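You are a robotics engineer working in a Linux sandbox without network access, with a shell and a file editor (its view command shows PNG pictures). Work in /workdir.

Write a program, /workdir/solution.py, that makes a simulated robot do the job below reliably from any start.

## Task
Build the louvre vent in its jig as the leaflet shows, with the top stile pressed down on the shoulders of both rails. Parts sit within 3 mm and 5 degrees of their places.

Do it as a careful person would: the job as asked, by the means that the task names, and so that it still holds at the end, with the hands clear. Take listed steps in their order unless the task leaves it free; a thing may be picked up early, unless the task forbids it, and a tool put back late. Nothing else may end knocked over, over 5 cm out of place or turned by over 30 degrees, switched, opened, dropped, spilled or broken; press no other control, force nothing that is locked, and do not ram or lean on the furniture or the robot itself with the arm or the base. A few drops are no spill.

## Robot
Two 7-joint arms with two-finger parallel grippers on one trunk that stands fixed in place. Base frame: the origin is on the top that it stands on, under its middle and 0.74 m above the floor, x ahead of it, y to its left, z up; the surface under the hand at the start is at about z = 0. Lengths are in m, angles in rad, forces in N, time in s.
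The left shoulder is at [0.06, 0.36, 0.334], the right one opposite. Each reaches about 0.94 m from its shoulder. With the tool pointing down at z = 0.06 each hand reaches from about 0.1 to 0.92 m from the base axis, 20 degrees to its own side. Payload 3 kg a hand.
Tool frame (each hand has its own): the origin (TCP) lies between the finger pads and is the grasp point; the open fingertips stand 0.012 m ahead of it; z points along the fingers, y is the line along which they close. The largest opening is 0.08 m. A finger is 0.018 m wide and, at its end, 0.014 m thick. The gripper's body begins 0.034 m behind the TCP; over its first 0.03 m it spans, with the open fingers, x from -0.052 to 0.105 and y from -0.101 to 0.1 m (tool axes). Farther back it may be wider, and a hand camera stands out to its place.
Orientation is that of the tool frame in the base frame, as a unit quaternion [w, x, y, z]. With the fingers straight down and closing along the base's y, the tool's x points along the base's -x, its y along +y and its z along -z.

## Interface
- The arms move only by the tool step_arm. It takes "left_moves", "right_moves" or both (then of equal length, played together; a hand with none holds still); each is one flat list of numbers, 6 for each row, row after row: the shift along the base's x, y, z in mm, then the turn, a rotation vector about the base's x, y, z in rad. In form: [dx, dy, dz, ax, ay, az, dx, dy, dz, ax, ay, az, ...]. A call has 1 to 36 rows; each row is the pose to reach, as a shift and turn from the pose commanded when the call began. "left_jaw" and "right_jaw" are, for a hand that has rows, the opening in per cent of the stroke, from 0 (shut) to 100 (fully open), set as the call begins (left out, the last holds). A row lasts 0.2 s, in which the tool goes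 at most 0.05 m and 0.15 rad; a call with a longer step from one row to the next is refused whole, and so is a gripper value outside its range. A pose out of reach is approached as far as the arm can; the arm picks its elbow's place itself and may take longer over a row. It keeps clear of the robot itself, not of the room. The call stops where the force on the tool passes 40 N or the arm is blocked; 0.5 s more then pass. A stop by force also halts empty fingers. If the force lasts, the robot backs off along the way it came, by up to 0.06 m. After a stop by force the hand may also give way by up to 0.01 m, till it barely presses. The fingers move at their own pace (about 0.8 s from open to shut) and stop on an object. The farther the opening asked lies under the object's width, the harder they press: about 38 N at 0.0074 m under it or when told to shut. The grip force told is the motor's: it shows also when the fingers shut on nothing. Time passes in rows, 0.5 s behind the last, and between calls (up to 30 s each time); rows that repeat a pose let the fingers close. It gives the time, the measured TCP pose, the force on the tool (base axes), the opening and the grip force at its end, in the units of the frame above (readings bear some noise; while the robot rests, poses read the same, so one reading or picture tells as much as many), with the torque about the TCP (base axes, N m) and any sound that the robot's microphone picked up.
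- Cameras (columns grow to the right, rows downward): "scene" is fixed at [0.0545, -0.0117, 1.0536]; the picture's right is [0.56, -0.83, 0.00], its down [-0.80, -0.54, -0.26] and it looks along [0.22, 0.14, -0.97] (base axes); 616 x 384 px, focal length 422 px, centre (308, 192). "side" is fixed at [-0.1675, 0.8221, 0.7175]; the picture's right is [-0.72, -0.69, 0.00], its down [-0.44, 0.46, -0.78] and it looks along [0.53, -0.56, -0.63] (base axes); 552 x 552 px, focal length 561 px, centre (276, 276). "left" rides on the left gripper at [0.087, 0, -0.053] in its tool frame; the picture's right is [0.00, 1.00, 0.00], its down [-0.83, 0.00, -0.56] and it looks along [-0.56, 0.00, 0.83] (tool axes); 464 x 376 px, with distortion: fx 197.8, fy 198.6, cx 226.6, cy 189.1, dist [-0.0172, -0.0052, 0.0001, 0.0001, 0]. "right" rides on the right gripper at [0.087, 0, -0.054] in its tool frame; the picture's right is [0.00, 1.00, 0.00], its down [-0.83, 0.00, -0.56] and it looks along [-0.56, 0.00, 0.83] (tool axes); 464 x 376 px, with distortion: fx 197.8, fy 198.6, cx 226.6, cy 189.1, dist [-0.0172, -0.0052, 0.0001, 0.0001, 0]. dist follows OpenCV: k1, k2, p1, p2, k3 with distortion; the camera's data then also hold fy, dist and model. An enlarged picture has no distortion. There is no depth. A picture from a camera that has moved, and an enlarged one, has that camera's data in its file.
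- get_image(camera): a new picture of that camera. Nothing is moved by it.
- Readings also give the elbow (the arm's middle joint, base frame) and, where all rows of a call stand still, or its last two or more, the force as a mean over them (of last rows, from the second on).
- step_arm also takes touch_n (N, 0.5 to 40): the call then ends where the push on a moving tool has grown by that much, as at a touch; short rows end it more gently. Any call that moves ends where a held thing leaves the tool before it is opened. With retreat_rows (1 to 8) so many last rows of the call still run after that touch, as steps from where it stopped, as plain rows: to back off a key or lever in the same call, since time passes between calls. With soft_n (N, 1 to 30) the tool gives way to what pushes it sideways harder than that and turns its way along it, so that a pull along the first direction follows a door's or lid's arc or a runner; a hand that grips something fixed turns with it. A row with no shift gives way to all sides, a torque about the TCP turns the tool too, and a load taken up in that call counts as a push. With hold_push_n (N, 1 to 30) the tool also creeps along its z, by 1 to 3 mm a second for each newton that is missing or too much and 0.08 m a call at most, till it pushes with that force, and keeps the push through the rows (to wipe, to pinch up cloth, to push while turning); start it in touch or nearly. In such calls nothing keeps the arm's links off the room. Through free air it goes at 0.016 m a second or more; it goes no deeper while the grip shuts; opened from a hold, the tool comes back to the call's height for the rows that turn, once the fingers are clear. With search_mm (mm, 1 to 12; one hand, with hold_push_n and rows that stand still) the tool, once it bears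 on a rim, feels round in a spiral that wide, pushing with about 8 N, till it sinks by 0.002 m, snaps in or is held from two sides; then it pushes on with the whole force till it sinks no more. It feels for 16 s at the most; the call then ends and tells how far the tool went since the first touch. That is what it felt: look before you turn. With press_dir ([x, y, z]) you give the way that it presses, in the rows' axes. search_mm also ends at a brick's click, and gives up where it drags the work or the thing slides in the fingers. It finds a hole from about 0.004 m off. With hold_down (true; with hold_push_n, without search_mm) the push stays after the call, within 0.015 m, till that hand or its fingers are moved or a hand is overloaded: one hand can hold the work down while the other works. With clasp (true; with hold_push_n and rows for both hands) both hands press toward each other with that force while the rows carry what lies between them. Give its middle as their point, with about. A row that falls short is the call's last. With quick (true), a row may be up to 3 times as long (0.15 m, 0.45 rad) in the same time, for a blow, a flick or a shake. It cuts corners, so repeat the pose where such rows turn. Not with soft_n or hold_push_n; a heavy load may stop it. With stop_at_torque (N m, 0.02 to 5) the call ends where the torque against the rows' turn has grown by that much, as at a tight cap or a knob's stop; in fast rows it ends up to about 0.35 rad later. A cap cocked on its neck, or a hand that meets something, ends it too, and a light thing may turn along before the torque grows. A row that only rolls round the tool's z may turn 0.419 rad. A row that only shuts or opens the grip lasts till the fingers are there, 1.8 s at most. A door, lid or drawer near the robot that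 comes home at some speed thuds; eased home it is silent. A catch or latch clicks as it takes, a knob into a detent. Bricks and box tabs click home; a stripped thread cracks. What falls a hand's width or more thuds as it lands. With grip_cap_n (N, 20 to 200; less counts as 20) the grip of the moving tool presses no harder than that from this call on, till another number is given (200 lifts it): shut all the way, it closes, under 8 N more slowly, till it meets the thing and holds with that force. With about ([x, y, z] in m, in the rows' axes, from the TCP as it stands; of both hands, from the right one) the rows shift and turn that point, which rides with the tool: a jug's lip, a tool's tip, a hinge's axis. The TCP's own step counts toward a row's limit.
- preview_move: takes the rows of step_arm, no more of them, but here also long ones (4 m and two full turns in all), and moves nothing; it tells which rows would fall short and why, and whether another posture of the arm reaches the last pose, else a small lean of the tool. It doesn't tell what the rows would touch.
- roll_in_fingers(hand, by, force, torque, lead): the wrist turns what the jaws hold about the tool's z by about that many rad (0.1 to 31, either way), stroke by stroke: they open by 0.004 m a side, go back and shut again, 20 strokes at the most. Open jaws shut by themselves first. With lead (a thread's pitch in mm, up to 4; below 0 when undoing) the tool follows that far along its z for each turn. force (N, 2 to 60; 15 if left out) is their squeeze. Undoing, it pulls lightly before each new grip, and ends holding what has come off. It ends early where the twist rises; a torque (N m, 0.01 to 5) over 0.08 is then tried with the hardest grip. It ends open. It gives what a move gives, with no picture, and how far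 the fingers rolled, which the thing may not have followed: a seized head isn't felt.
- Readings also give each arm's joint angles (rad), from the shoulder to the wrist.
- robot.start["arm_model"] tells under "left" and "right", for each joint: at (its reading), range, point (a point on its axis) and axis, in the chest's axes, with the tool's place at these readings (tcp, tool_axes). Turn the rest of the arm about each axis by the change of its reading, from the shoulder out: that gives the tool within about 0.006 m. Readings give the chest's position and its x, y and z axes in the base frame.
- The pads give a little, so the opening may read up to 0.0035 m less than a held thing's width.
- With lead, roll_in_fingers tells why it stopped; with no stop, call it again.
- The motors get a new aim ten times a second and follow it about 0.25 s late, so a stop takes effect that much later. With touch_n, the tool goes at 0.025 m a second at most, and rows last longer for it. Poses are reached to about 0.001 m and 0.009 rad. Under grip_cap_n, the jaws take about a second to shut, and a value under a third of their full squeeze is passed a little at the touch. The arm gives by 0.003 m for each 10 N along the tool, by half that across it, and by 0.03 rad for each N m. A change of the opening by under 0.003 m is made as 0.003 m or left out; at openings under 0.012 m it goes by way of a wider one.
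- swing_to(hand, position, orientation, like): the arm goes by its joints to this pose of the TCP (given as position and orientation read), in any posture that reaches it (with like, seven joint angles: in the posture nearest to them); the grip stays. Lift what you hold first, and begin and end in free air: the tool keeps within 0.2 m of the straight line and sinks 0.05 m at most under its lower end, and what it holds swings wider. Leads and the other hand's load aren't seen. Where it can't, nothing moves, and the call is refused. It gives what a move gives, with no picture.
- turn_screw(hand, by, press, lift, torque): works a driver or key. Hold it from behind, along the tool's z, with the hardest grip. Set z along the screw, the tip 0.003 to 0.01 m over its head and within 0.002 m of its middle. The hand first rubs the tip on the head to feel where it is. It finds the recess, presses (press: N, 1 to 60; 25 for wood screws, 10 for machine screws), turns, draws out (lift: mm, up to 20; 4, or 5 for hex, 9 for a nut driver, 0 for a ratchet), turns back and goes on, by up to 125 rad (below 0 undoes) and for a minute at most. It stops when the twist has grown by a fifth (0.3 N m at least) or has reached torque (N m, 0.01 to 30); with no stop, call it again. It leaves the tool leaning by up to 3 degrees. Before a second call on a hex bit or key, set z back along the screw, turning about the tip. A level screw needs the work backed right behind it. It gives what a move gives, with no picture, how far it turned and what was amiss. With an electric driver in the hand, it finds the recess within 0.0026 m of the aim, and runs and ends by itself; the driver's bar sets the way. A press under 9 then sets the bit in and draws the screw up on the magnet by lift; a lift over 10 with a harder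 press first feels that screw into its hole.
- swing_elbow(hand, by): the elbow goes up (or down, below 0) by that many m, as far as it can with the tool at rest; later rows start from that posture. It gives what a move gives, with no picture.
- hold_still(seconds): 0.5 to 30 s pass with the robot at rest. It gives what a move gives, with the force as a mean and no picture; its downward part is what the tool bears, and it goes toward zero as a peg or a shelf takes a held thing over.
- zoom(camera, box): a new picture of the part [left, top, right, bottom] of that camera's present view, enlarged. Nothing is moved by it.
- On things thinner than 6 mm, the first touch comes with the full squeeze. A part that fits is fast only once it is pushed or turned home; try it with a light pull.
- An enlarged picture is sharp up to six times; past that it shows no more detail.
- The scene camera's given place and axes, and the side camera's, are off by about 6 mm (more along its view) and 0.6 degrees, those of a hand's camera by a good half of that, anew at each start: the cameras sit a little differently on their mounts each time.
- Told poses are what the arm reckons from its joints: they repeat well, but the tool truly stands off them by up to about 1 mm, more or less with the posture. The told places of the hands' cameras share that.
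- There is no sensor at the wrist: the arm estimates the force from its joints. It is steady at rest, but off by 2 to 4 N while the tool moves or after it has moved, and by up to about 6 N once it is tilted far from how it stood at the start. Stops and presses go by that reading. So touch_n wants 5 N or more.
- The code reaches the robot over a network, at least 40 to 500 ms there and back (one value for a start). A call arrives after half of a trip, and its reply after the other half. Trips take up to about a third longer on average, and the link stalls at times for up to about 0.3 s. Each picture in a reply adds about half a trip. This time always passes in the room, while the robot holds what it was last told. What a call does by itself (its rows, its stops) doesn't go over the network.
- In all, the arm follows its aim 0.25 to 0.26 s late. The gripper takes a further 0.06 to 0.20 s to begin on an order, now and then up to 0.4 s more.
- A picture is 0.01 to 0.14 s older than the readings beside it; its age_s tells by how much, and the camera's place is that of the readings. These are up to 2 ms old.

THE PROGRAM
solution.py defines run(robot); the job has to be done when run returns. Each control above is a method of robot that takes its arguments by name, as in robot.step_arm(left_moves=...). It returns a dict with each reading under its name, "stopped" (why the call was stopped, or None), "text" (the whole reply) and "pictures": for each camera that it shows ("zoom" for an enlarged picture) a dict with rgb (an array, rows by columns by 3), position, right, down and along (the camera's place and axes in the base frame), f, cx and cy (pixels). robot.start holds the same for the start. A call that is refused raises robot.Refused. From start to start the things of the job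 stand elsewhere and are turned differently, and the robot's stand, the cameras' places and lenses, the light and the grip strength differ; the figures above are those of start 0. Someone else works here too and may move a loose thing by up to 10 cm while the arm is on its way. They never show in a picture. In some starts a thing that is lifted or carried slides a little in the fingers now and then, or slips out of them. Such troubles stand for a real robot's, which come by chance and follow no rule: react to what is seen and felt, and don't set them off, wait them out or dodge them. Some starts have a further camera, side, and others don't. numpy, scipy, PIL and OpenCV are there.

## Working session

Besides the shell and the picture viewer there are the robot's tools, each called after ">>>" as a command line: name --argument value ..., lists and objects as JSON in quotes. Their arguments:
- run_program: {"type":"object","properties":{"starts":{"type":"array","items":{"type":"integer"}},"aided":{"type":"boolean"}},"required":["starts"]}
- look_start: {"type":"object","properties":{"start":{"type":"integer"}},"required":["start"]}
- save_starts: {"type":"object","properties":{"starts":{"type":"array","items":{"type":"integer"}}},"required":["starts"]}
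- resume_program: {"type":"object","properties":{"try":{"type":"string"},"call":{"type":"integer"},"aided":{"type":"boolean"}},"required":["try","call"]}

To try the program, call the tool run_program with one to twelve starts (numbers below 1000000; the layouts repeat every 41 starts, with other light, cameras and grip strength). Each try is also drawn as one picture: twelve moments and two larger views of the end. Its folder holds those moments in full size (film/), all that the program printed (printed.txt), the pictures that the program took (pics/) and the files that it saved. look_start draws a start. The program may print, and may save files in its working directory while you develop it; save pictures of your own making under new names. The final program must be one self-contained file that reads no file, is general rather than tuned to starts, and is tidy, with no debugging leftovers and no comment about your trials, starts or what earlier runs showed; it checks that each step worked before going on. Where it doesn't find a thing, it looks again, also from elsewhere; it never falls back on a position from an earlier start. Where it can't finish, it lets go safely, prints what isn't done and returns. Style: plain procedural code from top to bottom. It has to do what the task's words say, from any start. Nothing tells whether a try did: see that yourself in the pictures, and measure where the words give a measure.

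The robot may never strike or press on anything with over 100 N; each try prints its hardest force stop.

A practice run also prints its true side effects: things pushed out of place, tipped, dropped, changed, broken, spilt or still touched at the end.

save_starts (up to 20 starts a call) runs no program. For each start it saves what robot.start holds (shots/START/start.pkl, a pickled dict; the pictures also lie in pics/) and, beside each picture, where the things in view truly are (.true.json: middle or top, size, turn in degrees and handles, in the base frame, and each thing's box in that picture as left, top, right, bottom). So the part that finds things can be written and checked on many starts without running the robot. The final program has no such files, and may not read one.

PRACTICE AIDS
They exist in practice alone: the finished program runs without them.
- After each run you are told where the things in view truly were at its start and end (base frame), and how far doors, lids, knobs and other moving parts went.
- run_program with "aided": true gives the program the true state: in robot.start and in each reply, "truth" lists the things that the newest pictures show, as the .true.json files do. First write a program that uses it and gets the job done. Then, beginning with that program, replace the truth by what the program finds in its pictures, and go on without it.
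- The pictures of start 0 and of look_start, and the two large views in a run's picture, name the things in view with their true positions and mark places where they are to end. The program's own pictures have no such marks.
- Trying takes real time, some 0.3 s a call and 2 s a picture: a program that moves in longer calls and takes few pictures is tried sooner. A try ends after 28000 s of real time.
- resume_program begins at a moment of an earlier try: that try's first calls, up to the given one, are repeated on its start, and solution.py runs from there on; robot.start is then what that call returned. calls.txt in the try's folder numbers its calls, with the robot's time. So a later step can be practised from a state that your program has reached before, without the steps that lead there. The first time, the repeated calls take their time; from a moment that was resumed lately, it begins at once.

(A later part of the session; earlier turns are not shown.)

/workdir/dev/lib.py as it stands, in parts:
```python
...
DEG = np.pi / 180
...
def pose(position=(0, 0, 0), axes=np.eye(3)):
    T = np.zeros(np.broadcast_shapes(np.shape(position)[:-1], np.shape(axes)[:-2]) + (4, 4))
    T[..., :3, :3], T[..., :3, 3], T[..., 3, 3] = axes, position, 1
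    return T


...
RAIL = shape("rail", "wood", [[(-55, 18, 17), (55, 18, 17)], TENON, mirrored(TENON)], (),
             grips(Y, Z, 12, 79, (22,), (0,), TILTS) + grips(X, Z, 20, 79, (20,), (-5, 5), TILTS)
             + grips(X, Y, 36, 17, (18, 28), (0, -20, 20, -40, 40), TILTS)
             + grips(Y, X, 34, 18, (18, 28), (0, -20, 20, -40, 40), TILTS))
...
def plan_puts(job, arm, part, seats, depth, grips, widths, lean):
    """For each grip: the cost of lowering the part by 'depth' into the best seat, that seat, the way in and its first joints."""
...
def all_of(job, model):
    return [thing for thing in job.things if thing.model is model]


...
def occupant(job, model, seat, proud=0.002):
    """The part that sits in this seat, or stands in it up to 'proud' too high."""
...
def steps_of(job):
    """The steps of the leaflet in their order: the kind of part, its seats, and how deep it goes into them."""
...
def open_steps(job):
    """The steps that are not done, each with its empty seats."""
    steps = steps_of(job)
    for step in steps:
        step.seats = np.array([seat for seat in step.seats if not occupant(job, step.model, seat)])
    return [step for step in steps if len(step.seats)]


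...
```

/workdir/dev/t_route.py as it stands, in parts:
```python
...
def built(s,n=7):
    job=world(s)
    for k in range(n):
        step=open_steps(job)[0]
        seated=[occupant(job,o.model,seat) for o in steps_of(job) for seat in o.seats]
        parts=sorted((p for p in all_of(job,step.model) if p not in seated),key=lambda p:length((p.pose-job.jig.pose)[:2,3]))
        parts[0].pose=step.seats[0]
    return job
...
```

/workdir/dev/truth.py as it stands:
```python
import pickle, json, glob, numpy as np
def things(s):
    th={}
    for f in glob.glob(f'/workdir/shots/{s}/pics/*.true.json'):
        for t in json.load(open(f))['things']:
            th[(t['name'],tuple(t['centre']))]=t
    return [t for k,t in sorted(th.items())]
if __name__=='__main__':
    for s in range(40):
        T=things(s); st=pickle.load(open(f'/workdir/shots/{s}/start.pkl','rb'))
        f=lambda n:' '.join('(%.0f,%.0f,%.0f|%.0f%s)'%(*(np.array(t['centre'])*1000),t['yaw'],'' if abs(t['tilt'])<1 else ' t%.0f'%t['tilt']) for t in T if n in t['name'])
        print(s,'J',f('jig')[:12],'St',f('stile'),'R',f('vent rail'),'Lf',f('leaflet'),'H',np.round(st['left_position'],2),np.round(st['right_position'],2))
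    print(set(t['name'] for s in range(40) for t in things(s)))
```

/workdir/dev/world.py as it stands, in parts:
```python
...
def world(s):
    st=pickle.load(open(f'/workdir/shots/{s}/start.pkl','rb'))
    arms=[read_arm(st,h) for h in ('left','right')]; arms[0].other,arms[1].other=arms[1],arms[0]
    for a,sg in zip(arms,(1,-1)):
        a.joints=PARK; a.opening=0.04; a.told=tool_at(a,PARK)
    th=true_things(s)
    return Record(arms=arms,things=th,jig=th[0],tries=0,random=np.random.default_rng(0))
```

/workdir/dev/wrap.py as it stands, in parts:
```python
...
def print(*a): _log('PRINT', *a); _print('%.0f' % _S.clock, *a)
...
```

```bash
cd /workdir; cat src/h_know.py src/i_job.py
```

```text
# ---------------------------------------------------------------- knowing where everything is

SURVEY = ((0.36, 0.14, 0.5, 22), (0.24, 0.06, 0.52, 0), (0.32, 0.45, 0.52, 8))
UNSEEN_THINGS = Record(model=Record(boxes=block((0.2, 1), (-0.6, 0.9), (0, 0.28))[None]), pose=np.eye(4))


def all_of(job, model):
    return [thing for thing in job.things if thing.model is model]


def corners(thing):
    return apply(thing.pose, thing.model.edges[~thing.model.hollow, 0])


def others(job, *things):
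    return boxes_of([thing for thing in job.things if thing not in things])


def top_of(model, T):
    return T[2, 3] + reach_down(model, T)


def occupant(job, model, seat, proud=0.002):
    """The part that sits in this seat, or stands in it up to 'proud' too high."""
    for part in all_of(job, model):
        errors = difference(seat @ model.symmetries, part.pose)
        if (length(errors[0, :2]) < 0.005 and -0.004 < top_of(model, part.pose) - top_of(model, seat) < proud
                and length(errors[:, 3:]).min() < 5 * DEG and not any(arm.load is part for arm in job.arms)):
            return part
    return None


def steps_of(job):
    """The steps of the leaflet in their order: the kind of part, its seats, and how deep it goes into them."""
    pocket = raised(job.jig.pose, 0.024)
    bottom = occupant(job, STILE, pocket)
    base = bottom.pose if bottom else pocket
    slots = sorted(raised(base @ SLOTS, 0.055), key=lambda slot: -slot[1, 3])
    return ([Record(name="the bottom stile", model=STILE, seats=pocket[None], depth=0.012)]
            + [Record(name=f"slat {k + 1}", model=SLAT, seats=slot[None], depth=0.024) for k, slot in enumerate(slots)]
            + [Record(name="the rails", model=RAIL, seats=raised(base @ MORTISES, 0.055), depth=0.024),
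               Record(name="the top stile", model=STILE, seats=raised(base, 0.134)[None], depth=0.024)])


def fit_standing(job, part, views):
    """Fits a slat or rail that stands in a hole, where it may lean and stand proud."""
    T = part.pose
    return fit(part.model, T, views, doubt((1, 1, 2), (1.5, 1.5, 1), T[:3, :3], -0.067 * np.sign(T[2, 2]) * T[:3, 2]), others(job, part))


def add_thing(job, model, T):
    job.things.append(Record(model=model, pose=T, studied=False, setbacks=0))
    return job.things[-1]


def find_in_rack(job, views):
    """Takes in the slats that stand in the rack, whose square outline doesn't tell which way its slots run."""
    rack, best = all_of(job, RACK)[0], []
    for T in rack.pose @ turn(Z, np.array([0, np.pi / 2])):
        seats = [seat for seat in raised(T @ RACK_SLOTS, 0.052) if not occupant(job, SLAT, seat, 0.02)]
        trial = [add_thing(job, SLAT, seat) for seat in seats]
        results = [result for result in (fit_standing(job, slat, views) for slat in trial) if result.outline > 0.45]
        job.things = [thing for thing in job.things if thing not in trial]
        if sum(result.merit for result in results) > sum(result.merit for result in best):
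            rack.pose, best = T, results
    for result in sorted(best, key=lambda result: -result.merit)[:KIT[SLAT] - len(all_of(job, SLAT))]:
        add_thing(job, SLAT, result.pose).studied = True


def find(job, model, views):
    """Takes in one further thing of this kind, where the views show one."""
    covers = others(job)
    results = [measure(model, T, views, covers, 1.5) for T in search(model, views, job.things)]
    if len(model.grips):
        seats = [seat for step in steps_of(job) if step.model is model for seat in step.seats if not occupant(job, model, seat, 0.02)]
        results += [fit(model, raised(seat, proud), views, doubt((1.5, 1.5, 3), 1), covers) for seat in seats for proud in (0, 0.011, 0.022)]
    results = [result for result in results if result.outline > 0.5 and result.merit > 20
               and clearance(carried(result.pose, model.boxes[:1]), boxes_of(all_of(job, model))) > -0.005]
    if results:
        add_thing(job, model, max(results, key=lambda result: result.merit).pose)
    return bool(results)


def missing(job):
    return [model for model, count in KIT.items() if len(all_of(job, model)) < count]


def find_missing(job, views):
    for model in missing(job):
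        if model is SLAT and all_of(job, RACK):
            find_in_rack(job, views)
    for model in sorted(missing(job), key=lambda model: model is SLAT):
        while model in missing(job) and find(job, model, views):
            job.jig = all_of(job, JIG)[0]
        if model is RACK and all_of(job, RACK):
            find_in_rack(job, views)
        if not job.jig:
            return


def survey(job, scatter):
    """Wide views of the whole table from above, with both hands."""
    views = []
    job.things.append(UNSEEN_THINGS)
    try:
        for arm in job.arms:
            park(job, arm.other)
            for x, y, z, tilt in SURVEY + scatter * job.random.uniform(-1, 1, (len(SURVEY), 4)) * [0.12, 0.12, 0.03, 12]:
                tool = looking_down(x, 0.05 + y * np.sign(arm.points[0, 1]), z, 0, tilt * DEG)
                costs, joints = add_postures(job, arm, np.array([[tool, tool]]), np.zeros(1), obstacles_for(job, arm))
                if np.isfinite(costs[0]):
                    travel(job, arm, joints[0, 0])
                    views.append(look(job, arm))
    finally:
        job.things.remove(UNSEEN_THINGS)
    return views


def tour(job, arms, points, covers, distance, count):
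    """Takes the better placed of these arms to stations round the points, and gives it at each of them."""
    plans = {arm: plan_looks(job, arm, points, covers, distance, count) for arm in arms}
    arm = min(arms, key=lambda arm: sum(cost - 20 for cost, _ in plans[arm]) + 0.3 * np.abs(arm.other.joints - PARK).max())
    park(job, arm.other)
    for _, joints in plans[arm]:
        travel(job, arm, joints)
        yield arm


def take_stock(job):
    """Looks for whatever is missing: round the place where it was, then over the whole table, each time from elsewhere."""
    while (missing(job) or not job.calibrated) and job.searches < 5:
        job.searches += 1
        for arm in job.arms:
            if arm.told[2, 3] < 0.22:
                feel(job, arm, raised(arm.aim, 0.22 - arm.told[2, 3]), 15)
        if job.last_seen is not None:
            area = job.last_seen + np.c_[CORNERS * 0.06, np.full(4, 0.02)]
            find_missing(job, [look(job, arm) for arm in tour(job, job.arms, area, others(job), 0.36, 3)])
        if missing(job):
            views = survey(job, job.searches > 1 or job.calibrated)
            find_missing(job, views)
            if job.jig and not job.calibrated:
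                calibrate(job, views)


def calibrate(job, wide_views):
    """Finds how the hand cameras truly sit, from near views of the jig, and measures everything anew."""
    jig, sightings = job.jig, []
    for arm in job.arms:
        for _ in tour(job, [arm], corners(jig), others(job, jig), 0.24, 4):
            view = look(job, arm, corners(jig))
            seen = fit(JIG, jig.pose, [view], doubt(5, 1), others(job, jig))
            if seen.outline > 0.5:
                noise = doubt(0.5, 0.1, lever=(view.pose - jig.pose)[:3, 3])
                sightings.append((view, seen.pose, np.linalg.inv(np.linalg.cholesky(np.linalg.inv(seen.information + 100 * np.eye(6)) + noise @ noise.T))))
    if min(sum(view.arm is arm for view, _, _ in sightings) for arm in job.arms) < 2:
        job.things, job.jig = [], None
        raise Setback("the jig was not seen well enough")

    def unpacked(values):
        place = flat(*(jig.pose[:2, 3] + values[:2]), 0, np.arctan2(jig.pose[1, 0], jig.pose[0, 0]) + values[2])
        return place, dict(zip(job.arms, moved(np.eye(4), values[3:].reshape(2, 6))))

    def errors(values):
        place, corrections = unpacked(values)
        return np.concatenate([weights @ difference(seen, view.pose @ inv(view.told @ corrections[view.arm]) @ place) for view, seen, weights in sightings]
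                              + [values[3:] / np.tile([0.004] * 3 + [0.006] * 3, 2)])

    jig.pose, corrections = unpacked(least_squares(errors, np.zeros(15), x_scale=MM, loss="soft_l1", f_scale=2).x)
    for arm in job.arms:
        arm.correction = corrections[arm]
    for view in wide_views:
        view.pose = view.told @ view.arm.correction
    job.things, job.calibrated = [jig], True
    find_missing(job, wide_views)


def study(job, part):
    """Measures a loose part from near by."""
    covers = others(job, part)
    views = [look(job, arm, apply(part.pose, 1.2 * part.model.edges[:, 0])) for arm in tour(job, job.arms, corners(part), covers, 0.27, 2)]
    result = measure(part.model, part.pose, views, covers)
    if result.outline < 0.6:
        forget(job, part)
        raise Setback(f"the {part.model.name} is not where it was")
    part.pose, part.studied = result.pose, True


def work_views(job, points, without=None):
    """Views of these points from both hands, each shifted so that it shows the jig and its stile just where they are known to be."""
    views = [look(job, arm, points) for arm in job.arms]
    for view, mark in itertools.product(views, (job.jig, occupant(job, STILE, raised(job.jig.pose, 0.024)))):
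        if mark and mark is not without:
            seen = fit(mark.model, mark.pose, [view], doubt(0.8, 0.02), others(job, mark))
            if seen.merit > 15:
                view.pose = mark.pose @ inv(seen.pose) @ view.pose
    return views


def measure_load(job, arm, mouth=None):
    """Finds how the part sits in the fingers, and to the mouth of its seat. The pads hold it square, but it may slide and turn between them."""
    part, model, grip = arm.load, arm.load.model, arm.grip
    closing, lengthwise = np.round(grip[:3, 1]), np.eye(3)[model.half.argmax()]
    pad_axes = axes_along(np.cross(lengthwise, closing), closing)
    squared = arm.told @ inv(pose(grip[:3, 3] * (1 - np.abs(closing)), axes_along(grip[:3, 2] * (1 - np.abs(closing)), closing)))

    def play(T, scale):
        return doubt((2 * scale, 1, 2 * scale), (0.1, 2 * scale, 0.6), T[:3, :3] @ pad_axes, (arm.told - T)[:3, 3])

    def measured_near(T):
        part.pose = T
        views = [look(job, each, corners(part)) for each in job.arms] if mouth is None else work_views(job, np.r_[corners(part), mouth])
        return fit(model, T, views, play(T, 1), others(job, part))

    result = measured_near(squared)
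    if result.outline < 0.75:
        views = [look(job, each) for each in job.arms]
        maps = [evidence(view, model, [thing for thing in job.things if thing is not part]) for view in views]
        along_pads, across_pads, angles = job.random.normal(size=(3, 6000)) * job.random.uniform(0.2, 1, 6000) * [[0.05], [0.01], [0.5]]
        slid = arm.told @ turn(Y, angles) @ inv(arm.told) @ squared @ pose(np.c_[along_pads, across_pads] @ pad_axes[:, ::2].T)
        likely = slid[np.argsort(-seen_at(views, maps, apply(slid, skin(model))).mean((0, 2)))[[0, 1, 2, 4, 8, 16]]]
        results = [fit(model, T, views, play(T, 2.5), others(job, part)) for T in [squared, *likely]]
        result = measured_near(max(results, key=lambda result: result.merit).pose)
    if result.outline < 0.55:
        raise Setback(f"the {model.name} in the {arm.name} hand was not seen well enough")
    part.pose, arm.grip = result.pose, inv(result.pose) @ arm.told
    change = difference(grip, arm.grip)
    return length(change[:3]) < 0.006 and length(change[3:]) < 5 * DEG


# ---------------------------------------------------------------- handling parts

def let_go(job, arm, spare, back):
    arm.load = None
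    set_jaws(job, arm, arm.width + spare)
    feel(job, arm, arm.aim @ shift(z=-back), 12)


def close_on(job, arm, part, number):
    """Takes hold of the part, which lies before the open fingers, with its grip of this number."""
    grip, width = part.model.grips[number], part.model.widths[number]
    goal, start = part.pose @ grip, arm.aim
    feel(job, arm, goal @ shift(z=0.015 - BACK_OFF))
    if feel(job, arm, goal) < 0.004:
        opening = arm.opening
        go(job, arm, arm.aim, rest=4, opening=0)
        if -0.005 < arm.opening - width < 0.003:
            arm.load, arm.grip, arm.width = part, grip @ inv(goal) @ arm.told, width
            return
        set_jaws(job, arm, opening)
    feel(job, arm, start, 15)
    if arm.other.load is not part:
        forget(job, part)
    raise Setback(f"the {arm.name} hand did not get hold of the {part.model.name}")


def look_again(job, arm, part):
    """Checks from the hand's place that a loose part still lies where it was."""
    view = look(job, arm, apply(part.pose, 1.3 * part.model.edges[:, 0]))
    standing = abs(part.pose[2, part.model.half.argmax()]) > 0.95
    result = fit_standing(job, part, [view]) if standing else fit(part.model, part.pose, [view], doubt((4, 4, 1), (0.5, 0.5, 2)), others(job, part))
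    if result.count > 20 and result.outline < 0.55:
        forget(job, part)
        raise Setback(f"the {part.model.name} is not where it was")
    change, part.pose = difference(part.pose, result.pose), result.pose
    if length(change[:3]) > 0.005 or length(change[3:]) > 5 * DEG:
        part.studied = False
        raise Setback(f"the {part.model.name} has shifted")


def pick(job, part, plan):
    arm = plan.arm
    park(job, arm.other)
    set_jaws(job, arm, plan.picks.openings[plan.given])
    travel(job, arm, plan.picks.joints[plan.given])
    look_again(job, arm, part)
    close_on(job, arm, part, plan.given)
    if feel(job, arm, raised(arm.aim, LIFT), 25) > 0.02:
        let_go(job, arm, 0.01, 0.05)
        forget(job, part)
        raise Setback(f"the {part.model.name} did not come up")
    measure_load(job, arm)


def hand_over(job, part, plan):
    giver, taker = plan.arm, plan.arm.other
    park(job, taker)
    travel(job, giver, plan.meeting.giver)
    opening = part.model.widths[plan.taken] + 0.024
    set_jaws(job, taker, opening)
    travel(job, taker, plan.meeting.taker)
    as_planned = measure_load(job, giver)
    hand = gripper_boxes(part.pose @ part.model.grips[plan.taken] @ shift(z=np.linspace(-BACK_OFF, 0, 5)), opening)
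    if not as_planned or clearance(hand, gripper_boxes(giver.told, giver.opening + 0.012)).min() < 0.004:
        raise Setback(f"the {part.model.name} has slid in the {giver.name} hand")
    close_on(job, taker, part, plan.taken)
    let_go(job, giver, 0.012, BACK_OFF)
    park(job, giver)


def drag(job, part, plan):
    """Draws a lying part along the table with shut fingertips."""
    arm = plan.arm
    park(job, arm.other)
    set_jaws(job, arm, 0)
    travel(job, arm, plan.joints)
    look_again(job, arm, part)
    spot = part.pose @ plan.spot
    feel(job, arm, spot @ shift(z=-0.03))
    feel(job, arm, spot @ shift(z=0.006), 6, 0.003)
    if length((arm.told - spot)[:3, 3]) < 0.0055:
        go(job, arm, plan.slide @ arm.aim, step=0.006, hold_push_n=7, press_dir=[0, 0, -1])
        part.pose = plan.slide @ part.pose
    feel(job, arm, arm.told @ shift(z=-BACK_OFF), 20)
    forget(job, part)


def fetch(job, step):
    """Picks up a part for this step, or else draws one to where it can be picked up."""
    seated = [occupant(job, other.model, seat) for other in steps_of(job) for seat in other.seats]
    parts = sorted((part for part in all_of(job, step.model) if part not in seated), key=lambda part: length((part.pose - job.jig.pose)[:2, 3]))
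    for part in parts:
        if not part.studied:
            study(job, part)
        plan = plan_transfer(job, part, step)
        if plan:
            return pick(job, part, plan)
    for part in parts:
        plan = plan_drag(job, part, step)
        if plan:
            return drag(job, part, plan)
    raise Setback(f"no {step.model.name} can be picked up")


def height_over(part, seat):
    return part.pose[2, 3] - seat[2, 3]


def put(job, part, step, plan):
    """Lowers the held part into its seat, pushes it home and lets go."""
    arm, model, seat = plan.arm, part.model, plan.puts.seats[plan.given]
    hover = raised(seat, step.depth + HOVER)
    mouth = apply(pose(seat[:3, 3] - (reach_down(model, seat) - step.depth) * Z), np.c_[CORNERS * 0.035, np.zeros(4)])
    park(job, arm.other)
    travel(job, arm, plan.puts.joints[plan.given])
    for _ in range(2):
        for _ in range(3):
            if not measure_load(job, arm, np.r_[mouth, mouth * [1, 1, 0]]):
                raise Setback(f"the {model.name} has slid in the {arm.name} hand")
            error = difference(part.pose, hover)
            if length(error[:3]) < 0.002 and length(error[3:]) < 1 * DEG:
                break
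            feel(job, arm, hover @ arm.grip)
        for twist in np.array([0, 1, -1, 2, -2]) * min(1.2 * DEG, MM / model.half[0]):
            goal = seat @ turn(Z, twist) @ arm.grip
            feel(job, arm, raised(goal, min(height_over(part, seat) + 0.002, step.depth + 0.003)), 15)
            feel(job, arm, raised(goal, -0.009), 18, 0.002)
            if not step.depth - 0.008 < height_over(part, seat) < step.depth - 0.002:
                break
        if height_over(part, seat) < step.depth - 0.008:
            break
        feel(job, arm, hover @ arm.grip, 25)
    else:
        raise Setback(f"{step.name} did not go in")
    let_go(job, arm, 0.007, 0.05)
    check_seated(job, part, raised(seat, max(height_over(part, seat), 0)))
    if step.name == "the top stile":
        press(job, part, seat)


def check_seated(job, part, place):
    """Measures a part that has been let go or pressed in its seat."""
    part.pose = place
    views = work_views(job, np.r_[corners(part), corners(part) * [1, 1, 0]], part)
    result = fit(STILE, place, views, doubt((1, 1, 2), 0.7), others(job, part)) if part.model is STILE else fit_standing(job, part, views)
    part.pose = result.pose
    if result.outline < 0.5:
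        forget(job, part)
        raise Setback(f"the {part.model.name} is not in its seat")


def press(job, part, seat):
    """Presses a part that stands in its seat home with shut fingertips: a stile at both its ends."""
    for x in (-0.112, 0.112) if part.model is STILE else (0,):
        spot = apply(part.pose, (x, 0, 0)) + reach_down(part.model, seat) * Z
        arm, joints = plan_press(job, part, spot)
        park(job, arm.other)
        set_jaws(job, arm, 0)
        travel(job, arm, joints)
        above = arm.aim
        feel(job, arm, raised(above, -0.03))
        feel(job, arm, raised(above, -0.05 - height_over(part, seat)), 15 if part.model is SLAT else 32, 0.002)
        feel(job, arm, above, 20)
    check_seated(job, part, raised(part.pose, -height_over(part, seat) / 2))


def set_down(job, arm):
    """Lays the held part on a free piece of the table: flat where the grip allows it, else as it hangs."""
    part, model, count = arm.load, arm.load.model, 150
    spots = flat(*job.random.uniform(*work_area(job), (count, 3)).T, job.random.uniform(-np.pi, np.pi, count))
    for axes in (turn(X, job.random.integers(4, size=count) * np.pi / 2) @ model.rest, pose(axes=part.pose[:3, :3])):
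        seats = raised(spots @ axes, reach_down(model, spots @ axes))
        seats = seats[clearance(carried(seats, model.boxes), obstacles_for(job, arm, part)[1:]) >= FAR]
        puts = plan_puts(job, arm, part, seats, 0.05, arm.grip[None], np.array([arm.width]), 65 * DEG)
        if np.isfinite(puts.costs[0]):
            park(job, arm.other)
            travel(job, arm, puts.joints[0])
            feel(job, arm, raised(puts.seats[0], 0.03) @ arm.grip, 6)
            break
    feel(job, arm, raised(arm.aim, -arm.aim[2, 3]), 6)
    let_go(job, arm, 0.012, 0.05)
    forget(job, part)


# ---------------------------------------------------------------- the job

def open_steps(job):
    """The steps that are not done, each with its empty seats."""
    steps = steps_of(job)
    for step in steps:
        step.seats = np.array([seat for seat in step.seats if not occupant(job, step.model, seat)])
    return [step for step in steps if len(step.seats)]


def work_on(job, step):
    """Does the next thing that this step needs."""
    for arm in job.arms:
        if arm.load:
            plan = arm.load.model is step.model and arm.load.setbacks < 4 and plan_transfer(job, arm.load, step)
            if not plan:
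                return set_down(job, arm)
            return hand_over(job, arm.load, plan) if plan.meeting else put(job, arm.load, step, plan)
    for seat in step.seats:
        part = occupant(job, step.model, seat, step.depth - 0.005)
        if part:
            return press(job, part, seat)
    return fetch(job, step)


def build(job):
    """Works through the steps till all are done, or one has been tried in vain for too long."""
    fewest_empty = np.inf
    while job.tries < 30:
        job.tries += 1
        try:
            if not any(arm.load for arm in job.arms):
                take_stock(job)
            steps = open_steps(job) if job.calibrated else []
            if not steps:
                return
            empty = sum(len(step.seats) for step in steps)
            if empty < fewest_empty:
                fewest_empty, job.tries = empty, 0
            work_on(job, steps[0])
        except (Setback, job.robot.Refused) as trouble:
            print(trouble)
            for arm in job.arms:
                if arm.load:
                    arm.load.setbacks += 1


def finish(job):
    """Lays down what the hands still hold, takes them clear and tells what is not done."""
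    for arm in job.arms * 3:
        try:
            if arm.load:
                set_down(job, arm)
            park(job, arm)
        except (Setback, job.robot.Refused) as trouble:
            print(trouble)
    undone = [step.name for step in open_steps(job)] if job.calibrated else ["everything, as the jig was not found"]
    print("Not done: " + ", ".join(undone) if undone else "The vent is built.")


def run(robot):
    np.seterr(all="ignore")
    arms = [read_arm(robot.start, name) for name in ("left", "right")]
    arms[0].other, arms[1].other = arms[1], arms[0]
    job = Record(robot=robot, arms=arms, things=[], jig=None, calibrated=False, last_seen=None, searches=0, tries=0, random=np.random.default_rng(0))
    note(job, robot.start)
    for arm in arms:
        arm.aim = arm.told
        go(job, arm, raised(arm.aim, 0.4 - arm.aim[2, 3]), step=0.04)
    build(job)
    finish(job)
```

```bash
cd /workdir; cat dev/t_plan.py dev/world.py dev/t_route.py dev/wrap.py; ls runs | tail -30; cat dev/plan_b.txt | tail -50
```

```text
import sys,time
from world import *
np.seterr(all='ignore'); np.set_printoptions(precision=0,suppress=True,linewidth=200)
def displace(job,part,rng):
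    ob=np.concatenate([others(job,part),job.arms[0].base,job.arms[1].base,CAMERA_POST])
    for _ in range(100):
        a,d=rng.uniform(0,2*np.pi),rng.uniform(0.05,0.1)
        T=shift(d*np.cos(a),d*np.sin(a))@part.pose
        if clearance(carried(T,part.model.boxes),ob)>0.005: part.pose=T; return
def routes(job,plan):
    try:
        plan_route(job,plan.arm,plan.joints if hasattr(plan,'slide') else plan.picks.joints[plan.given]); return True
    except Setback: return False
def simulate(s,seed):
    job=world(s); rng=np.random.default_rng(seed*100+s); out=[]
    while open_steps(job):
        step=open_steps(job)[0]
        seated=[occupant(job,o.model,seat) for o in steps_of(job) for seat in o.seats]
        parts=sorted((p for p in all_of(job,step.model) if p not in seated),key=lambda p:length((p.pose-job.jig.pose)[:2,3]))
        if step.model is SLAT: parts[0].pose=step.seats[0]; continue
        if seed: displace(job,parts[0],rng)
        job.tries=0; note_=''
        while job.tries<10:
            job.tries+=1
            plan=None
            for p in parts:
                plan=plan_transfer(job,p,step)
                if plan: break
            if plan:
                if not routes(job,plan): note_+='R'; continue
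                note_+='%s%s%.0f'%(plan.arm.name[0],'h' if plan.meeting else '',plan.cost); p.pose=step.seats[0]; break
            for p in parts:
                plan=plan_drag(job,p,step)
                if plan: break
            if not plan: note_+='X'; continue
            if not routes(job,plan): note_+='r'; continue
            note_+='(D%s %s>%s)'%(plan.arm.name[0],p.pose[:2,3]*1000,plan.slide[:2,3]*1000); p.pose=plan.slide@p.pose
        else:
            note_+=' FAIL %s yaw %.0f'%(parts[0].pose[:3,3]*1000,np.arctan2(*(parts[0].pose@inv(step.model.rest))[1::-1,0])/DEG); parts[0].pose=step.seats[0]
        out.append(step.model.name+':'+note_)
    return out
if __name__=='__main__':
    for seed in map(int,sys.argv[1].split(',')):
        for s in (map(int,sys.argv[2:]) if sys.argv[2:] else range(40)):
            t=time.time(); print(s,seed,'  '.join(simulate(s,seed)),'t%.0f'%(time.time()-t),flush=True)
from lib import *
import pickle
from truth import things
def down(x,y,z,yaw=0,tilt=0): return flat(x,y,z,yaw*DEG)@turn(Y,tilt*DEG)@pose(axes=np.diag([-1.,1,-1]))
def thing(m,T): return Record(model=m,pose=T,studied=True,setbacks=0)
def true_things(s):
    T=things(s); out=[]
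    sl=np.array([t['centre'] for t in T if 'slat' in t['name']])
    c=(sl.max(0)+sl.min(0))/2
    jx=round((c[0]-0.075-0.135)/0.05)*0.05+0.135; jy=round((c[1]+0.3)/0.05)*0.05
    out+=[thing(JIG,flat(jx,jy,0,90*DEG)),thing(RACK,flat(jx+0.075,jy-0.3,0,0)),thing(STAND,flat(jx+0.075,jy+0.29,0,0))]
    for t in T:
        x,y,z=t['centre']; yaw=t['yaw']*DEG
        if 'leaflet' in t['name']: out.append(thing(LEAFLET,flat(x,y,0,yaw+90*DEG)@shift(-0.0965)@LEAFLET.rest))
        if 'stile' in t['name']: out.append(thing(STILE,flat(x,y,z,yaw)))
        if 'rail' in t['name']: out.append(thing(RAIL,flat(x,y,z,yaw)@turn(X,t['tilt']*DEG)))
        if 'slat' in t['name']: out.append(thing(SLAT,flat(x,y,z,yaw)))
    return out
def world(s):
    st=pickle.load(open(f'/workdir/shots/{s}/start.pkl','rb'))
    arms=[read_arm(st,h) for h in ('left','right')]; arms[0].other,arms[1].other=arms[1],arms[0]
    for a,sg in zip(arms,(1,-1)):
        a.joints=PARK; a.opening=0.04; a.told=tool_at(a,PARK)
    th=true_things(s)
    return Record(arms=arms,things=th,jig=th[0],tries=0,random=np.random.default_rng(0))
import sys,time
from world import *
np.seterr(all='ignore'); np.set_printoptions(precision=2,suppress=True,linewidth=200)
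def built(s,n=7):
    job=world(s)
    for k in range(n):
        step=open_steps(job)[0]
        seated=[occupant(job,o.model,seat) for o in steps_of(job) for seat in o.seats]
        parts=sorted((p for p in all_of(job,step.model) if p not in seated),key=lambda p:length((p.pose-job.jig.pose)[:2,3]))
        parts[0].pose=step.seats[0]
    return job
def why(job,arm,q):
    other,hand=arm.other,load_boxes(arm)
    things=[t for t in job.things if t is not arm.load]
    groups=dict(lying=LYING_THINGS,post=CAMERA_POST,oob=OUT_OF_BOUNDS,things=boxes_of(things),obase=other.base,olinks=link_boxes(other,other.joints),ohand=carried(tool_at(other,other.joints),load_boxes(other)))
    H=carried(tool_at(arm,q),hand); L=link_boxes(arm,q)
    return ' '.join('%s:%.0f/%.0f'%(k,1000*clearance(H,g),1000*clearance(L,g)) for k,g in groups.items())+' self %.0f'%(1000*body_clearance(arm,q,hand,TABLE))+' strain %.1f'%strain(arm,q)
if __name__=='__main__':
    job=built(8); step=open_steps(job)[0]
    part=min(all_of(job,RAIL),key=lambda p:p.pose[1,3]); part.pose[:2,3]=0.159,0.144
    plan=plan_transfer(job,part,step); arm=plan.arm
    print(arm.name,plan.cost,part.model.grips[plan.given][:3,3])
    q=plan.picks.joints[plan.given]; print(q,why(job,arm,q))

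    tool=part.pose@RAIL.grips[plan.given]
    q=follow(arm,follow(arm,q,tool),raised(tool,LIFT)); arm.joints=q; arm.load,arm.grip=part,RAIL.grips[plan.given]
    print(q,why(job,arm,q))
    for h in (0.06,0.12,0.18,0.26):
        q=follow(arm,q,raised(tool,LIFT+h)); print(h,q,why(job,arm,q) if np.isfinite(q).all() else '')
    print('goal',plan.meeting.giver,why(job,arm,plan.meeting.giver))
    for k in range(3):
        try: print(len(plan_route(job,arm,plan.meeting.giver)))
        except Setback as e: print(e)
    job=built(27,8); step=open_steps(job)[0]
    part=min(all_of(job,RAIL),key=lambda p:p.pose[0,3]); part.pose[:2,3]=0.05,0.168
    plan=plan_transfer(job,part,step); print(plan)
    plan=plan_drag(job,part,step); arm=plan.arm; print(arm.name,plan.joints,tool_at(arm,plan.joints)[:3,3],why(job,arm,plan.joints))


# ======== development wrapper
import time as _t, pickle as _p, functools as _f
np.set_printoptions(precision=1, suppress=True, linewidth=220)
_S = Record(job=None, n=0, depth=0, clock=0.0, truth=[], calls=0)
_SW = []; _LOG = open('log.txt', 'w'); _print = print
def _log(*a): _print('%6.1f' % _S.clock, '  ' * _S.depth + ' '.join(str(x) for x in a), flush=True, file=_LOG)
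def print(*a): _log('PRINT', *a); _print('%.0f' % _S.clock, *a)
def _mm(v): return np.round(np.asarray(v) * 1000, 1)
_note = note
def note(job, reply):
    _S.job, _S.clock = job, reply['clock']
    if reply.get('stopped') and 'as much as was asked' not in reply['stopped']: _log('STOP', reply['stopped'], 'gaps', reply['left_finger_gap'], reply['right_finger_gap'])
    _note(job, reply)
def _true(model, T):
    key = {'stile': 'stile', 'rail': 'vent rail', 'slat': 'louvre slat'}.get(model.name)
    c = [np.array(t['centre']) for t in _S.truth if key and key in t['name']]
    return '' if not c else 'true-err %s' % _mm(T[:3, 3] - min(c, key=lambda p: length(p - T[:3, 3])))
def _draw(view, model, T, covers):
    im = np.clip(view.rgb * 150, 0, 255).astype(np.uint8)[..., ::-1].copy()
    pts = visible_samples(model, T, view, covers)[0]
    for p in project(view, apply(T, pts))[0]: cv2.circle(im, tuple(np.round(p * 4).astype(int).tolist()), 3, (0, 255, 255), -1, cv2.LINE_AA, 2)
    return im
def _save(tag, views, model, T, covers):
    _S.n += 1
    if views: cv2.imwrite('f%03d_%s.jpg' % (_S.n, tag), np.hstack([_draw(v, model, T, covers) for v in views[:3]]))
    return 'f%03d' % _S.n
_fit = fit
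def fit(model, T, views, spread, covers):
    r = _fit(model, T, views, spread, covers)
    import sys
    fr = sys._getframe(1); names = []
    while fr and len(names) < 4: names.append(fr.f_code.co_name); fr = fr.f_back
    if not set(names) & {'measure', 'find', 'find_in_rack'}:
        who = [n for n in names if n not in ('fit_standing', '<listcomp>', '<genexpr>')][0]
        d = difference(T, r.pose)
        tag = _save(who + '_' + model.name, views, model, r.pose, covers) if who != 'work_views' or length(d[:3]) > 0.002 else ''
        if tag and r.outline < 0.7: _p.dump((model.name, T, [dict(v.__dict__, arm=v.arm.name, rgb=v.rgb.astype(np.float16)) for v in views], spread, covers), open(tag + '.pkl', 'wb'))
        if tag: _log('fit', who, model.name, tag, 'out %.2f ends %.2f n %d merit %.0f' % (r.outline, r.ends, r.count, r.merit), 'd', _mm(d[:3]), d[3:] / DEG, _true(model, r.pose) if who != 'work_views' else '')
    return r
_measure = measure
def measure(model, T, views, covers, rough=1.0):
    r = _measure(model, T, views, covers, rough)
    if rough == 1.0: _log('measure', model.name, _save('study', views, model, r.pose, covers), 'out %.2f ends %.2f merit %.0f' % (r.outline, r.ends, r.merit), _mm(r.pose[:3, 3]), 'up', r.pose[2, :3], _true(model, r.pose))
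    return r
_feel = feel
def feel(job, arm, goal, force=8.0, step=0.005):
    r = _feel(job, arm, goal, force, step)
    if job.stopped or r > 0.002: _log('feel', arm.name, 'F', force, 'short', _mm(r), 'at', _mm(arm.told[:3, 3]), 'force', arm.force, 'load', _mm(arm.load.pose[:3, 3]) if arm.load else '')
    return r
def _traced(name, show):
    fn = globals()[name]
    def inner(*a, **k):
        _log(name, show(*a)); _S.depth += 1
        try: return fn(*a, **k)
        finally: _S.depth -= 1
    globals()[name] = inner
def _g(T): return '%s z%s y%s' % (_mm(T[:3, 3]), T[:3, 2], T[:3, 1])
_traced('survey', lambda job, s: s)
_traced('study', lambda job, part: part.model.name)
_traced('pick', lambda job, part, plan: '%s %s at %s grip %s cost %.1f' % (plan.arm.name, part.model.name, _mm(part.pose[:3, 3]), _g(part.model.grips[plan.given]), plan.cost))
_traced('hand_over', lambda job, part, plan: '%s %s grip %s cost %.1f' % (plan.arm.name, part.model.name, _g(part.model.grips[plan.taken]), plan.cost))
_traced('put', lambda job, part, step, plan: '%s %s cost %.1f' % (plan.arm.name, step.name, plan.cost))
_traced('drag', lambda job, part, plan: '%s %s %s cost %.1f' % (plan.arm.name, part.model.name, _mm(plan.slide[:3, 3]), plan.cost))
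_traced('press', lambda job, part, seat: '%s proud %s' % (part.model.name, _mm(part.pose[2, 3] - seat[2, 3])))
_traced('set_down', lambda job, arm: arm.name)
_close_on = close_on
def close_on(job, arm, part, number):
    _close_on(job, arm, part, number); _log('closed', arm.name, 'gap', _mm(arm.opening), 'of', _mm(arm.width))
_calibrate = calibrate
def calibrate(job, views):
    _calibrate(job, views); _log('calibrated jig', _mm(job.jig.pose[:3, 3]), [_mm(difference(np.eye(4), a.correction)) for a in job.arms])
_find_missing = find_missing
def find_missing(job, views):
    before = list(job.things); t = _t.process_time()
    _p.dump(([dict(v.__dict__, arm=v.arm.name) for v in views], [(t_.model.name, t_.pose) for t_ in job.things]), open('views%04d.pkl' % _S.clock, 'wb')) if job.calibrated and len(job.things) > 1 else None
    _find_missing(job, views)
    _log('found (%.0f s)' % (_t.process_time() - t), '; '.join('%s %s' % (x.model.name, _mm(x.pose[:3, 3]).round()) for x in job.things if x not in before and job.calibrated), 'missing', [m.name for m in missing(job)])
_run = run
def run(robot):
    class R:
        start, Refused = robot.start, robot.Refused
        def __getattr__(self, n):
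            def call(**k):
                _S.calls += 1
                job = _S.job
                if n == 'swing_to':
                    arm = [a for a in job.arms if a.name == k['hand']][0]; q0, t0 = arm.joints.copy(), _S.clock
                r = getattr(robot, n)(**k)
                if n == 'swing_to':
                    q1, like = np.array(r[arm.name + '_joint angles']), np.array(k['like'])
                    way = tool_at(arm, np.linspace(q0, like, 30))[:, :3, 3]
                    _SW.append(dict(arm=arm.name, q0=q0, like=like, q1=q1, t0=t0, t1=r['clock'], text=r['text'][:300], stopped=r.get('stopped'), path=length(np.diff(way, axis=0)).sum(), load=arm.load.model.name if arm.load else None,
                                    grip=arm.grip, opening=arm.opening, other=arm.other.joints, things=[(x.model.name, x.pose) for x in job.things] if r.get('stopped') else None))
                    _p.dump(_SW, open('swings.pkl', 'wb'))
                    if np.abs(q1 - like).max() > 0.05: _log('SWING', arm.name, 'off', np.round(q1 - like, 2).tolist())
                t = r.get('truth')
                if t: _S.truth = t['things'] if isinstance(t, dict) else t
                return r
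            return call
    t0 = _t.time(); _run(R())
    print('cpu %.0f s' % _t.process_time(), 'real %.0f s' % (_t.time() - t0), 'calls', _S.calls)
012_start20
012_start21
012_start27
012_start31
012_start33
012_start38
012_start5
012_start8
012_start9
013_start38
014_start38
015_start38
016_start38
017_start0
017_start20
017_start33
017_start38
018_start38
019_start0
019_start12
019_start13
019_start16
019_start33
019_start5
019_start8
019_start9
020_start0
020_start16
020_start22
020_start8
30 0 stile:r2  rail:lh7  rail:lh8  stile:(Dr [471.  67.]>[-30.   0.])r1 t38
31 0 stile:l2  rail:rh6  rail:lh9  stile:l2 t15
32 0 stile:r1  rail:lh8  rail:lh8  stile:r4 t15
33 0 stile:r2  rail:rh8  rail:lh6  stile:r3 t15
34 0 stile:l2  rail:rh6  rail:lh6  stile:r2 t18
35 0 stile:r2  rail:lh7  rail:lh8  stile:r1 t20
36 0 stile:r1  rail:lh6  rail:lh7  stile:l2 t24
37 0 stile:r1  rail:rh7  rail:lh6  stile:r2 t15
38 0 stile:r1  rail:lh6  rail:lh8  stile:r1 t14
39 0 stile:r2  rail:rh7  rail:lh8  stile:r2 t16
0 1 stile:r1  rail:lh9  rail:lh6  stile:rh9 t15
1 1 stile:(Dr [481.  31.]>[-39.  39.])r1  rail:lh6  rail:(Dr [249. 258.]>[21. 51.])rh7  stile:r1 t77
2 1 stile:r2  rail:rh7  rail:lh8  stile:r1 t15
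3 1 stile:l5  rail:rh6  rail:lh8  stile:r3 t15
4 1 stile:r1  rail:lh6  rail:lh6  stile:lh9 t16
5 1 stile:l2  rail:rh6  rail:rh6  stile:l2 t22
6 1 stile:r3  rail:rh7  rail:lh6  stile:lh12 t19
7 1 stile:r4  rail:lh6  rail:lh6  stile:lh9 t14
8 1 stile:r3  rail:(Dr [171. 212.]>[-29. -69.])rh7  rail:(Dr [217. 430.]>[ 51. -21.])lh9  stile:r2 t87
9 1 stile:l2  rail:rh6  rail:lh6  stile:lh13 t18
10 1 stile:l6  rail:rh7  rail:lh9  stile:rh13 t26
11 1 stile:l2  rail:rh7  rail:lh6  stile:l4 t15
12 1 stile:r2  rail:lh6  rail:lh7  stile:r5 t15
13 1 stile:r1  rail:lh8  rail:lh8  stile:lh10 t14
14 1 stile:r1  rail:lh6  rail:lh7  stile:l4 t14
15 1 stile:r2  rail:rh7  rail:lh6  stile:r2 t16
16 1 stile:r3  rail:rh7  rail:(Dl [324. 471.]>[ 92. -38.])(Dl [416. 433.]>[18. -8.])(Dl [435. 425.]>[14. 14.])(Dl [449. 440.]>[ -8. -18.])(Dl [441. 421.]>[ -8. -18.])(Dl [434. 403.]>[15. 37.])(Dl [449. 440.]>[ 0. 55.])(Dl [449. 495.]>[-21.  21.])(Dl [428. 516.]>[-21. -51.])(Dl [407. 465.]>[11. 28.]) FAIL [418. 493.  17.] yaw -38  stile:r1 t148
17 1 stile:r2  rail:rh7  rail:lh8  stile:r1 t15
18 1 stile:r2  rail:rh6  rail:lh6  stile:l3 t16
19 1 stile:r3  rail:rh8  rail:lh7  stile:(Dr [471. 126.]>[-40.   0.])r1 t43
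20 1 stile:r1  rail:lh6  rail:rh7  stile:r1 t15
21 1 stile:r1  rail:lh6  rail:(Dr [175. 316.]>[ -54. -129.])rh8  stile:rh9 t39
22 1 stile:r4  rail:rh7  rail:(Dl [255. 575.]>[69. 29.])(Dl [325. 604.]>[20.  0.])(Dl [345. 604.]>[18. -8.])(Dl [363. 596.]>[ 14. -14.])(Dl [377. 582.]>[  8. -18.])(Dl [385. 564.]>[ -0. -20.])(Dl [385. 544.]>[14. 14.])(Dl [399. 558.]>[37. 15.])(Dl [436. 573.]>[-21. -51.])(Dl [415. 522.]>[ 21. -21.]) FAIL [436. 501.  17.] yaw 16  stile:r4 t155
23 1 stile:r2  rail:rh6  rail:lh6  stile:(Dl [538. 110.]>[-40.   0.])r1 t45
24 1 stile:r1  rail:lh8  rail:lh6  stile:(Dr [375. 103.]>[55.  0.])r1 t41
25 1 stile:r1  rail:lh6  rail:lh6  stile:(Dr [462.  43.]>[-37. -15.])r1 t39
26 1 stile:l3  rail:rh6  rail:lh10  stile:l1 t14
27 1 stile:l2  rail:rh7  rail:(Dr [ 35. 203.]>[-14. -14.])(Dr [ 21. 189.]>[-18.   8.])(Dr [  3. 197.]>[-18.   8.])rrrrr(Dr [-16. 204.]>[-18.   8.])r FAIL [-34. 212.  17.] yaw 170  stile:(Dl [363.  -6.]>[-37.  15.])r1 t464
28 1 stile:r3  rail:lh6  rail:lh8  stile:rh9 t15
29 1 stile:r3  rail:rh6  rail:lh8  stile:r2 t15
30 1 stile:r1  rail:lh6  rail:lh8  stile:rh12 t14
31 1 stile:l2  rail:rh6  rail:lh7  stile:l2 t15
32 1 stile:r1  rail:lh6  rail:lh7  stile:(Dl [527.  59.]>[-40.   0.])r1 t40
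33 1 stile:r1  rail:lh8  rail:lh6  stile:r2 t13
34 1 stile:l3  rail:rh6  rail:lh6  stile:r1 t14
35 1 stile:r3  rail:rh7  rail:rh7  stile:r1 t14
36 1 stile:l2  rail:lh6  rail:rh7  stile:r2 t14
37 1 stile:r1  rail:rh7  rail:lh6  stile:(Dr [447. 102.]>[40.  0.])r1 t42
38 1 stile:r5  rail:lh7  rail:lh8  stile:lh13 t11
39 1 stile:l2  rail:rh6  rail:lh6  stile:(Dr [358.  12.]>[55.  0.])l2 t38
```

```bash
cd /workdir/dev; cat > t_put.py <<'EOF'
import sys
from t_route import *
import lib
for s in map(int,sys.argv[1:]):
    job=built(s,8); step=open_steps(job)[0]
    seated=[occupant(job,o.model,seat) for o in steps_of(job) for seat in o.seats]
    part=[p for p in all_of(job,RAIL) if p not in seated][0]
    print(s,'jig',job.jig.pose[:3,3],'seat',step.seats[:,:3,3],'part',part.pose[:3,3])
    for n in (7,8):
      job=built(s,n); step=open_steps(job)[0]
      part=[p for p in all_of(job,RAIL) if p.pose[2,3]<0.05][0]
      for seat in step.seats:
        for arm in job.arms:
          for lean in (33,50):
            p=plan_puts(job,arm,part,seat[None],step.depth,RAIL.grips,RAIL.widths,lean*DEG)
            print('  n',n,seat[:2,3],arm.name,lean,'finite',np.isfinite(p.costs).sum(),'best %.1f'%p.costs.min())
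EOF
OMP_NUM_THREADS=1 python3 t_put.py 16 22 8 27; for s in $(seq 0 39); do :; done; python3 - <<'EOF'
import sys; sys.path.insert(0,'/workdir/dev')
from world import *
for s in range(40):
    j=world(s); print(s, (j.jig.pose[:2,3]*1000).round(), end='; ')
EOF
```

```text
16 jig [0.14 0.1  0.  ] seat [[0.14 0.21 0.09]] part [0.33 0.39 0.02]
  n 7 [ 0.13 -0.01] left 33 finite 50 best 0.7
  n 7 [ 0.13 -0.01] left 50 finite 50 best 0.7
  n 7 [ 0.13 -0.01] right 33 finite 50 best 1.1
  n 7 [ 0.13 -0.01] right 50 finite 50 best 1.1
  n 7 [0.14 0.21] left 33 finite 0 best inf
  n 7 [0.14 0.21] left 50 finite 0 best inf
  n 7 [0.14 0.21] right 33 finite 0 best inf
  n 7 [0.14 0.21] right 50 finite 24 best 5.6
  n 8 [0.14 0.21] left 33 finite 0 best inf
  n 8 [0.14 0.21] left 50 finite 0 best inf
  n 8 [0.14 0.21] right 33 finite 0 best inf
  n 8 [0.14 0.21] right 50 finite 24 best 5.6
22 jig [0.14 0.1  0.  ] seat [[0.14 0.21 0.09]] part [0.21 0.54 0.02]
  n 7 [ 0.13 -0.01] left 33 finite 50 best 0.7
  n 7 [ 0.13 -0.01] left 50 finite 50 best 0.7
  n 7 [ 0.13 -0.01] right 33 finite 46 best 1.1
  n 7 [ 0.13 -0.01] right 50 finite 46 best 1.1
  n 7 [0.14 0.21] left 33 finite 0 best inf
  n 7 [0.14 0.21] left 50 finite 0 best inf
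  n 7 [0.14 0.21] right 33 finite 0 best inf
  n 7 [0.14 0.21] right 50 finite 24 best 5.6
  n 8 [0.14 0.21] left 33 finite 0 best inf
  n 8 [0.14 0.21] left 50 finite 0 best inf
  n 8 [0.14 0.21] right 33 finite 0 best inf
  n 8 [0.14 0.21] right 50 finite 24 best 5.6
8 jig [0.29 0.15 0.  ] seat [[0.29 0.26 0.09]] part [0.21 0.36 0.02]
  n 7 [0.29 0.04] left 33 finite 36 best 0.6
  n 7 [0.29 0.04] left 50 finite 36 best 0.6
  n 7 [0.29 0.04] right 33 finite 36 best 0.6
  n 7 [0.29 0.04] right 50 finite 36 best 0.6
  n 7 [0.29 0.26] left 33 finite 8 best 3.1
  n 7 [0.29 0.26] left 50 finite 8 best 3.1
  n 7 [0.29 0.26] right 33 finite 36 best 0.5
  n 7 [0.29 0.26] right 50 finite 36 best 0.5
  n 8 [0.29 0.26] left 33 finite 8 best 3.1
  n 8 [0.29 0.26] left 50 finite 8 best 3.1
  n 8 [0.29 0.26] right 33 finite 36 best 0.5
  n 8 [0.29 0.26] right 50 finite 36 best 0.5
27 jig [0.18 0.   0.  ] seat [[0.19 0.11 0.09]] part [0.37 0.28 0.02]
  n 7 [ 0.18 -0.11] left 33 finite 36 best 0.5
  n 7 [ 0.18 -0.11] left 50 finite 36 best 0.5
  n 7 [ 0.18 -0.11] right 33 finite 20 best 1.5
  n 7 [ 0.18 -0.11] right 50 finite 20 best 1.5
  n 7 [0.19 0.11] left 33 finite 20 best 1.5
  n 7 [0.19 0.11] left 50 finite 20 best 1.5
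  n 7 [0.19 0.11] right 33 finite 36 best 0.5
  n 7 [0.19 0.11] right 50 finite 36 best 0.5
  n 8 [0.19 0.11] left 33 finite 20 best 1.5
  n 8 [0.19 0.11] left 50 finite 20 best 1.5
  n 8 [0.19 0.11] right 33 finite 36 best 0.5
  n 8 [0.19 0.11] right 50 finite 36 best 0.5
0 [335. 150.]; 1 [335. 100.]; 2 [335. 100.]; 3 [335.   0.]; 4 [285.  50.]; 5 [335.   0.]; 6 [335. 150.]; 7 [335. 100.]; 8 [285. 150.]; 9 [335.   0.]; 10 [335.   0.]; 11 [235.   0.]; 12 [185.  50.]; 13 [335. 100.]; 14 [285.  50.]; 15 [185.  50.]; 16 [135. 100.]; 17 [335. 150.]; 18 [285.   0.]; 19 [285.  50.]; 20 [335.   0.]; 21 [285.  50.]; 22 [135. 100.]; 23 [335. 100.]; 24 [285. 100.]; 25 [285.  50.]; 26 [285.   0.]; 27 [185.   0.]; 28 [335. 100.]; 29 [335. 100.]; 30 [285.  50.]; 31 [185.   0.]; 32 [335. 100.]; 33 [335. 100.]; 34 [335.   0.]; 35 [335. 100.]; 36 [335.   0.]; 37 [335. 100.]; 38 [235. 150.]; 39 [285.   0.]; 
```

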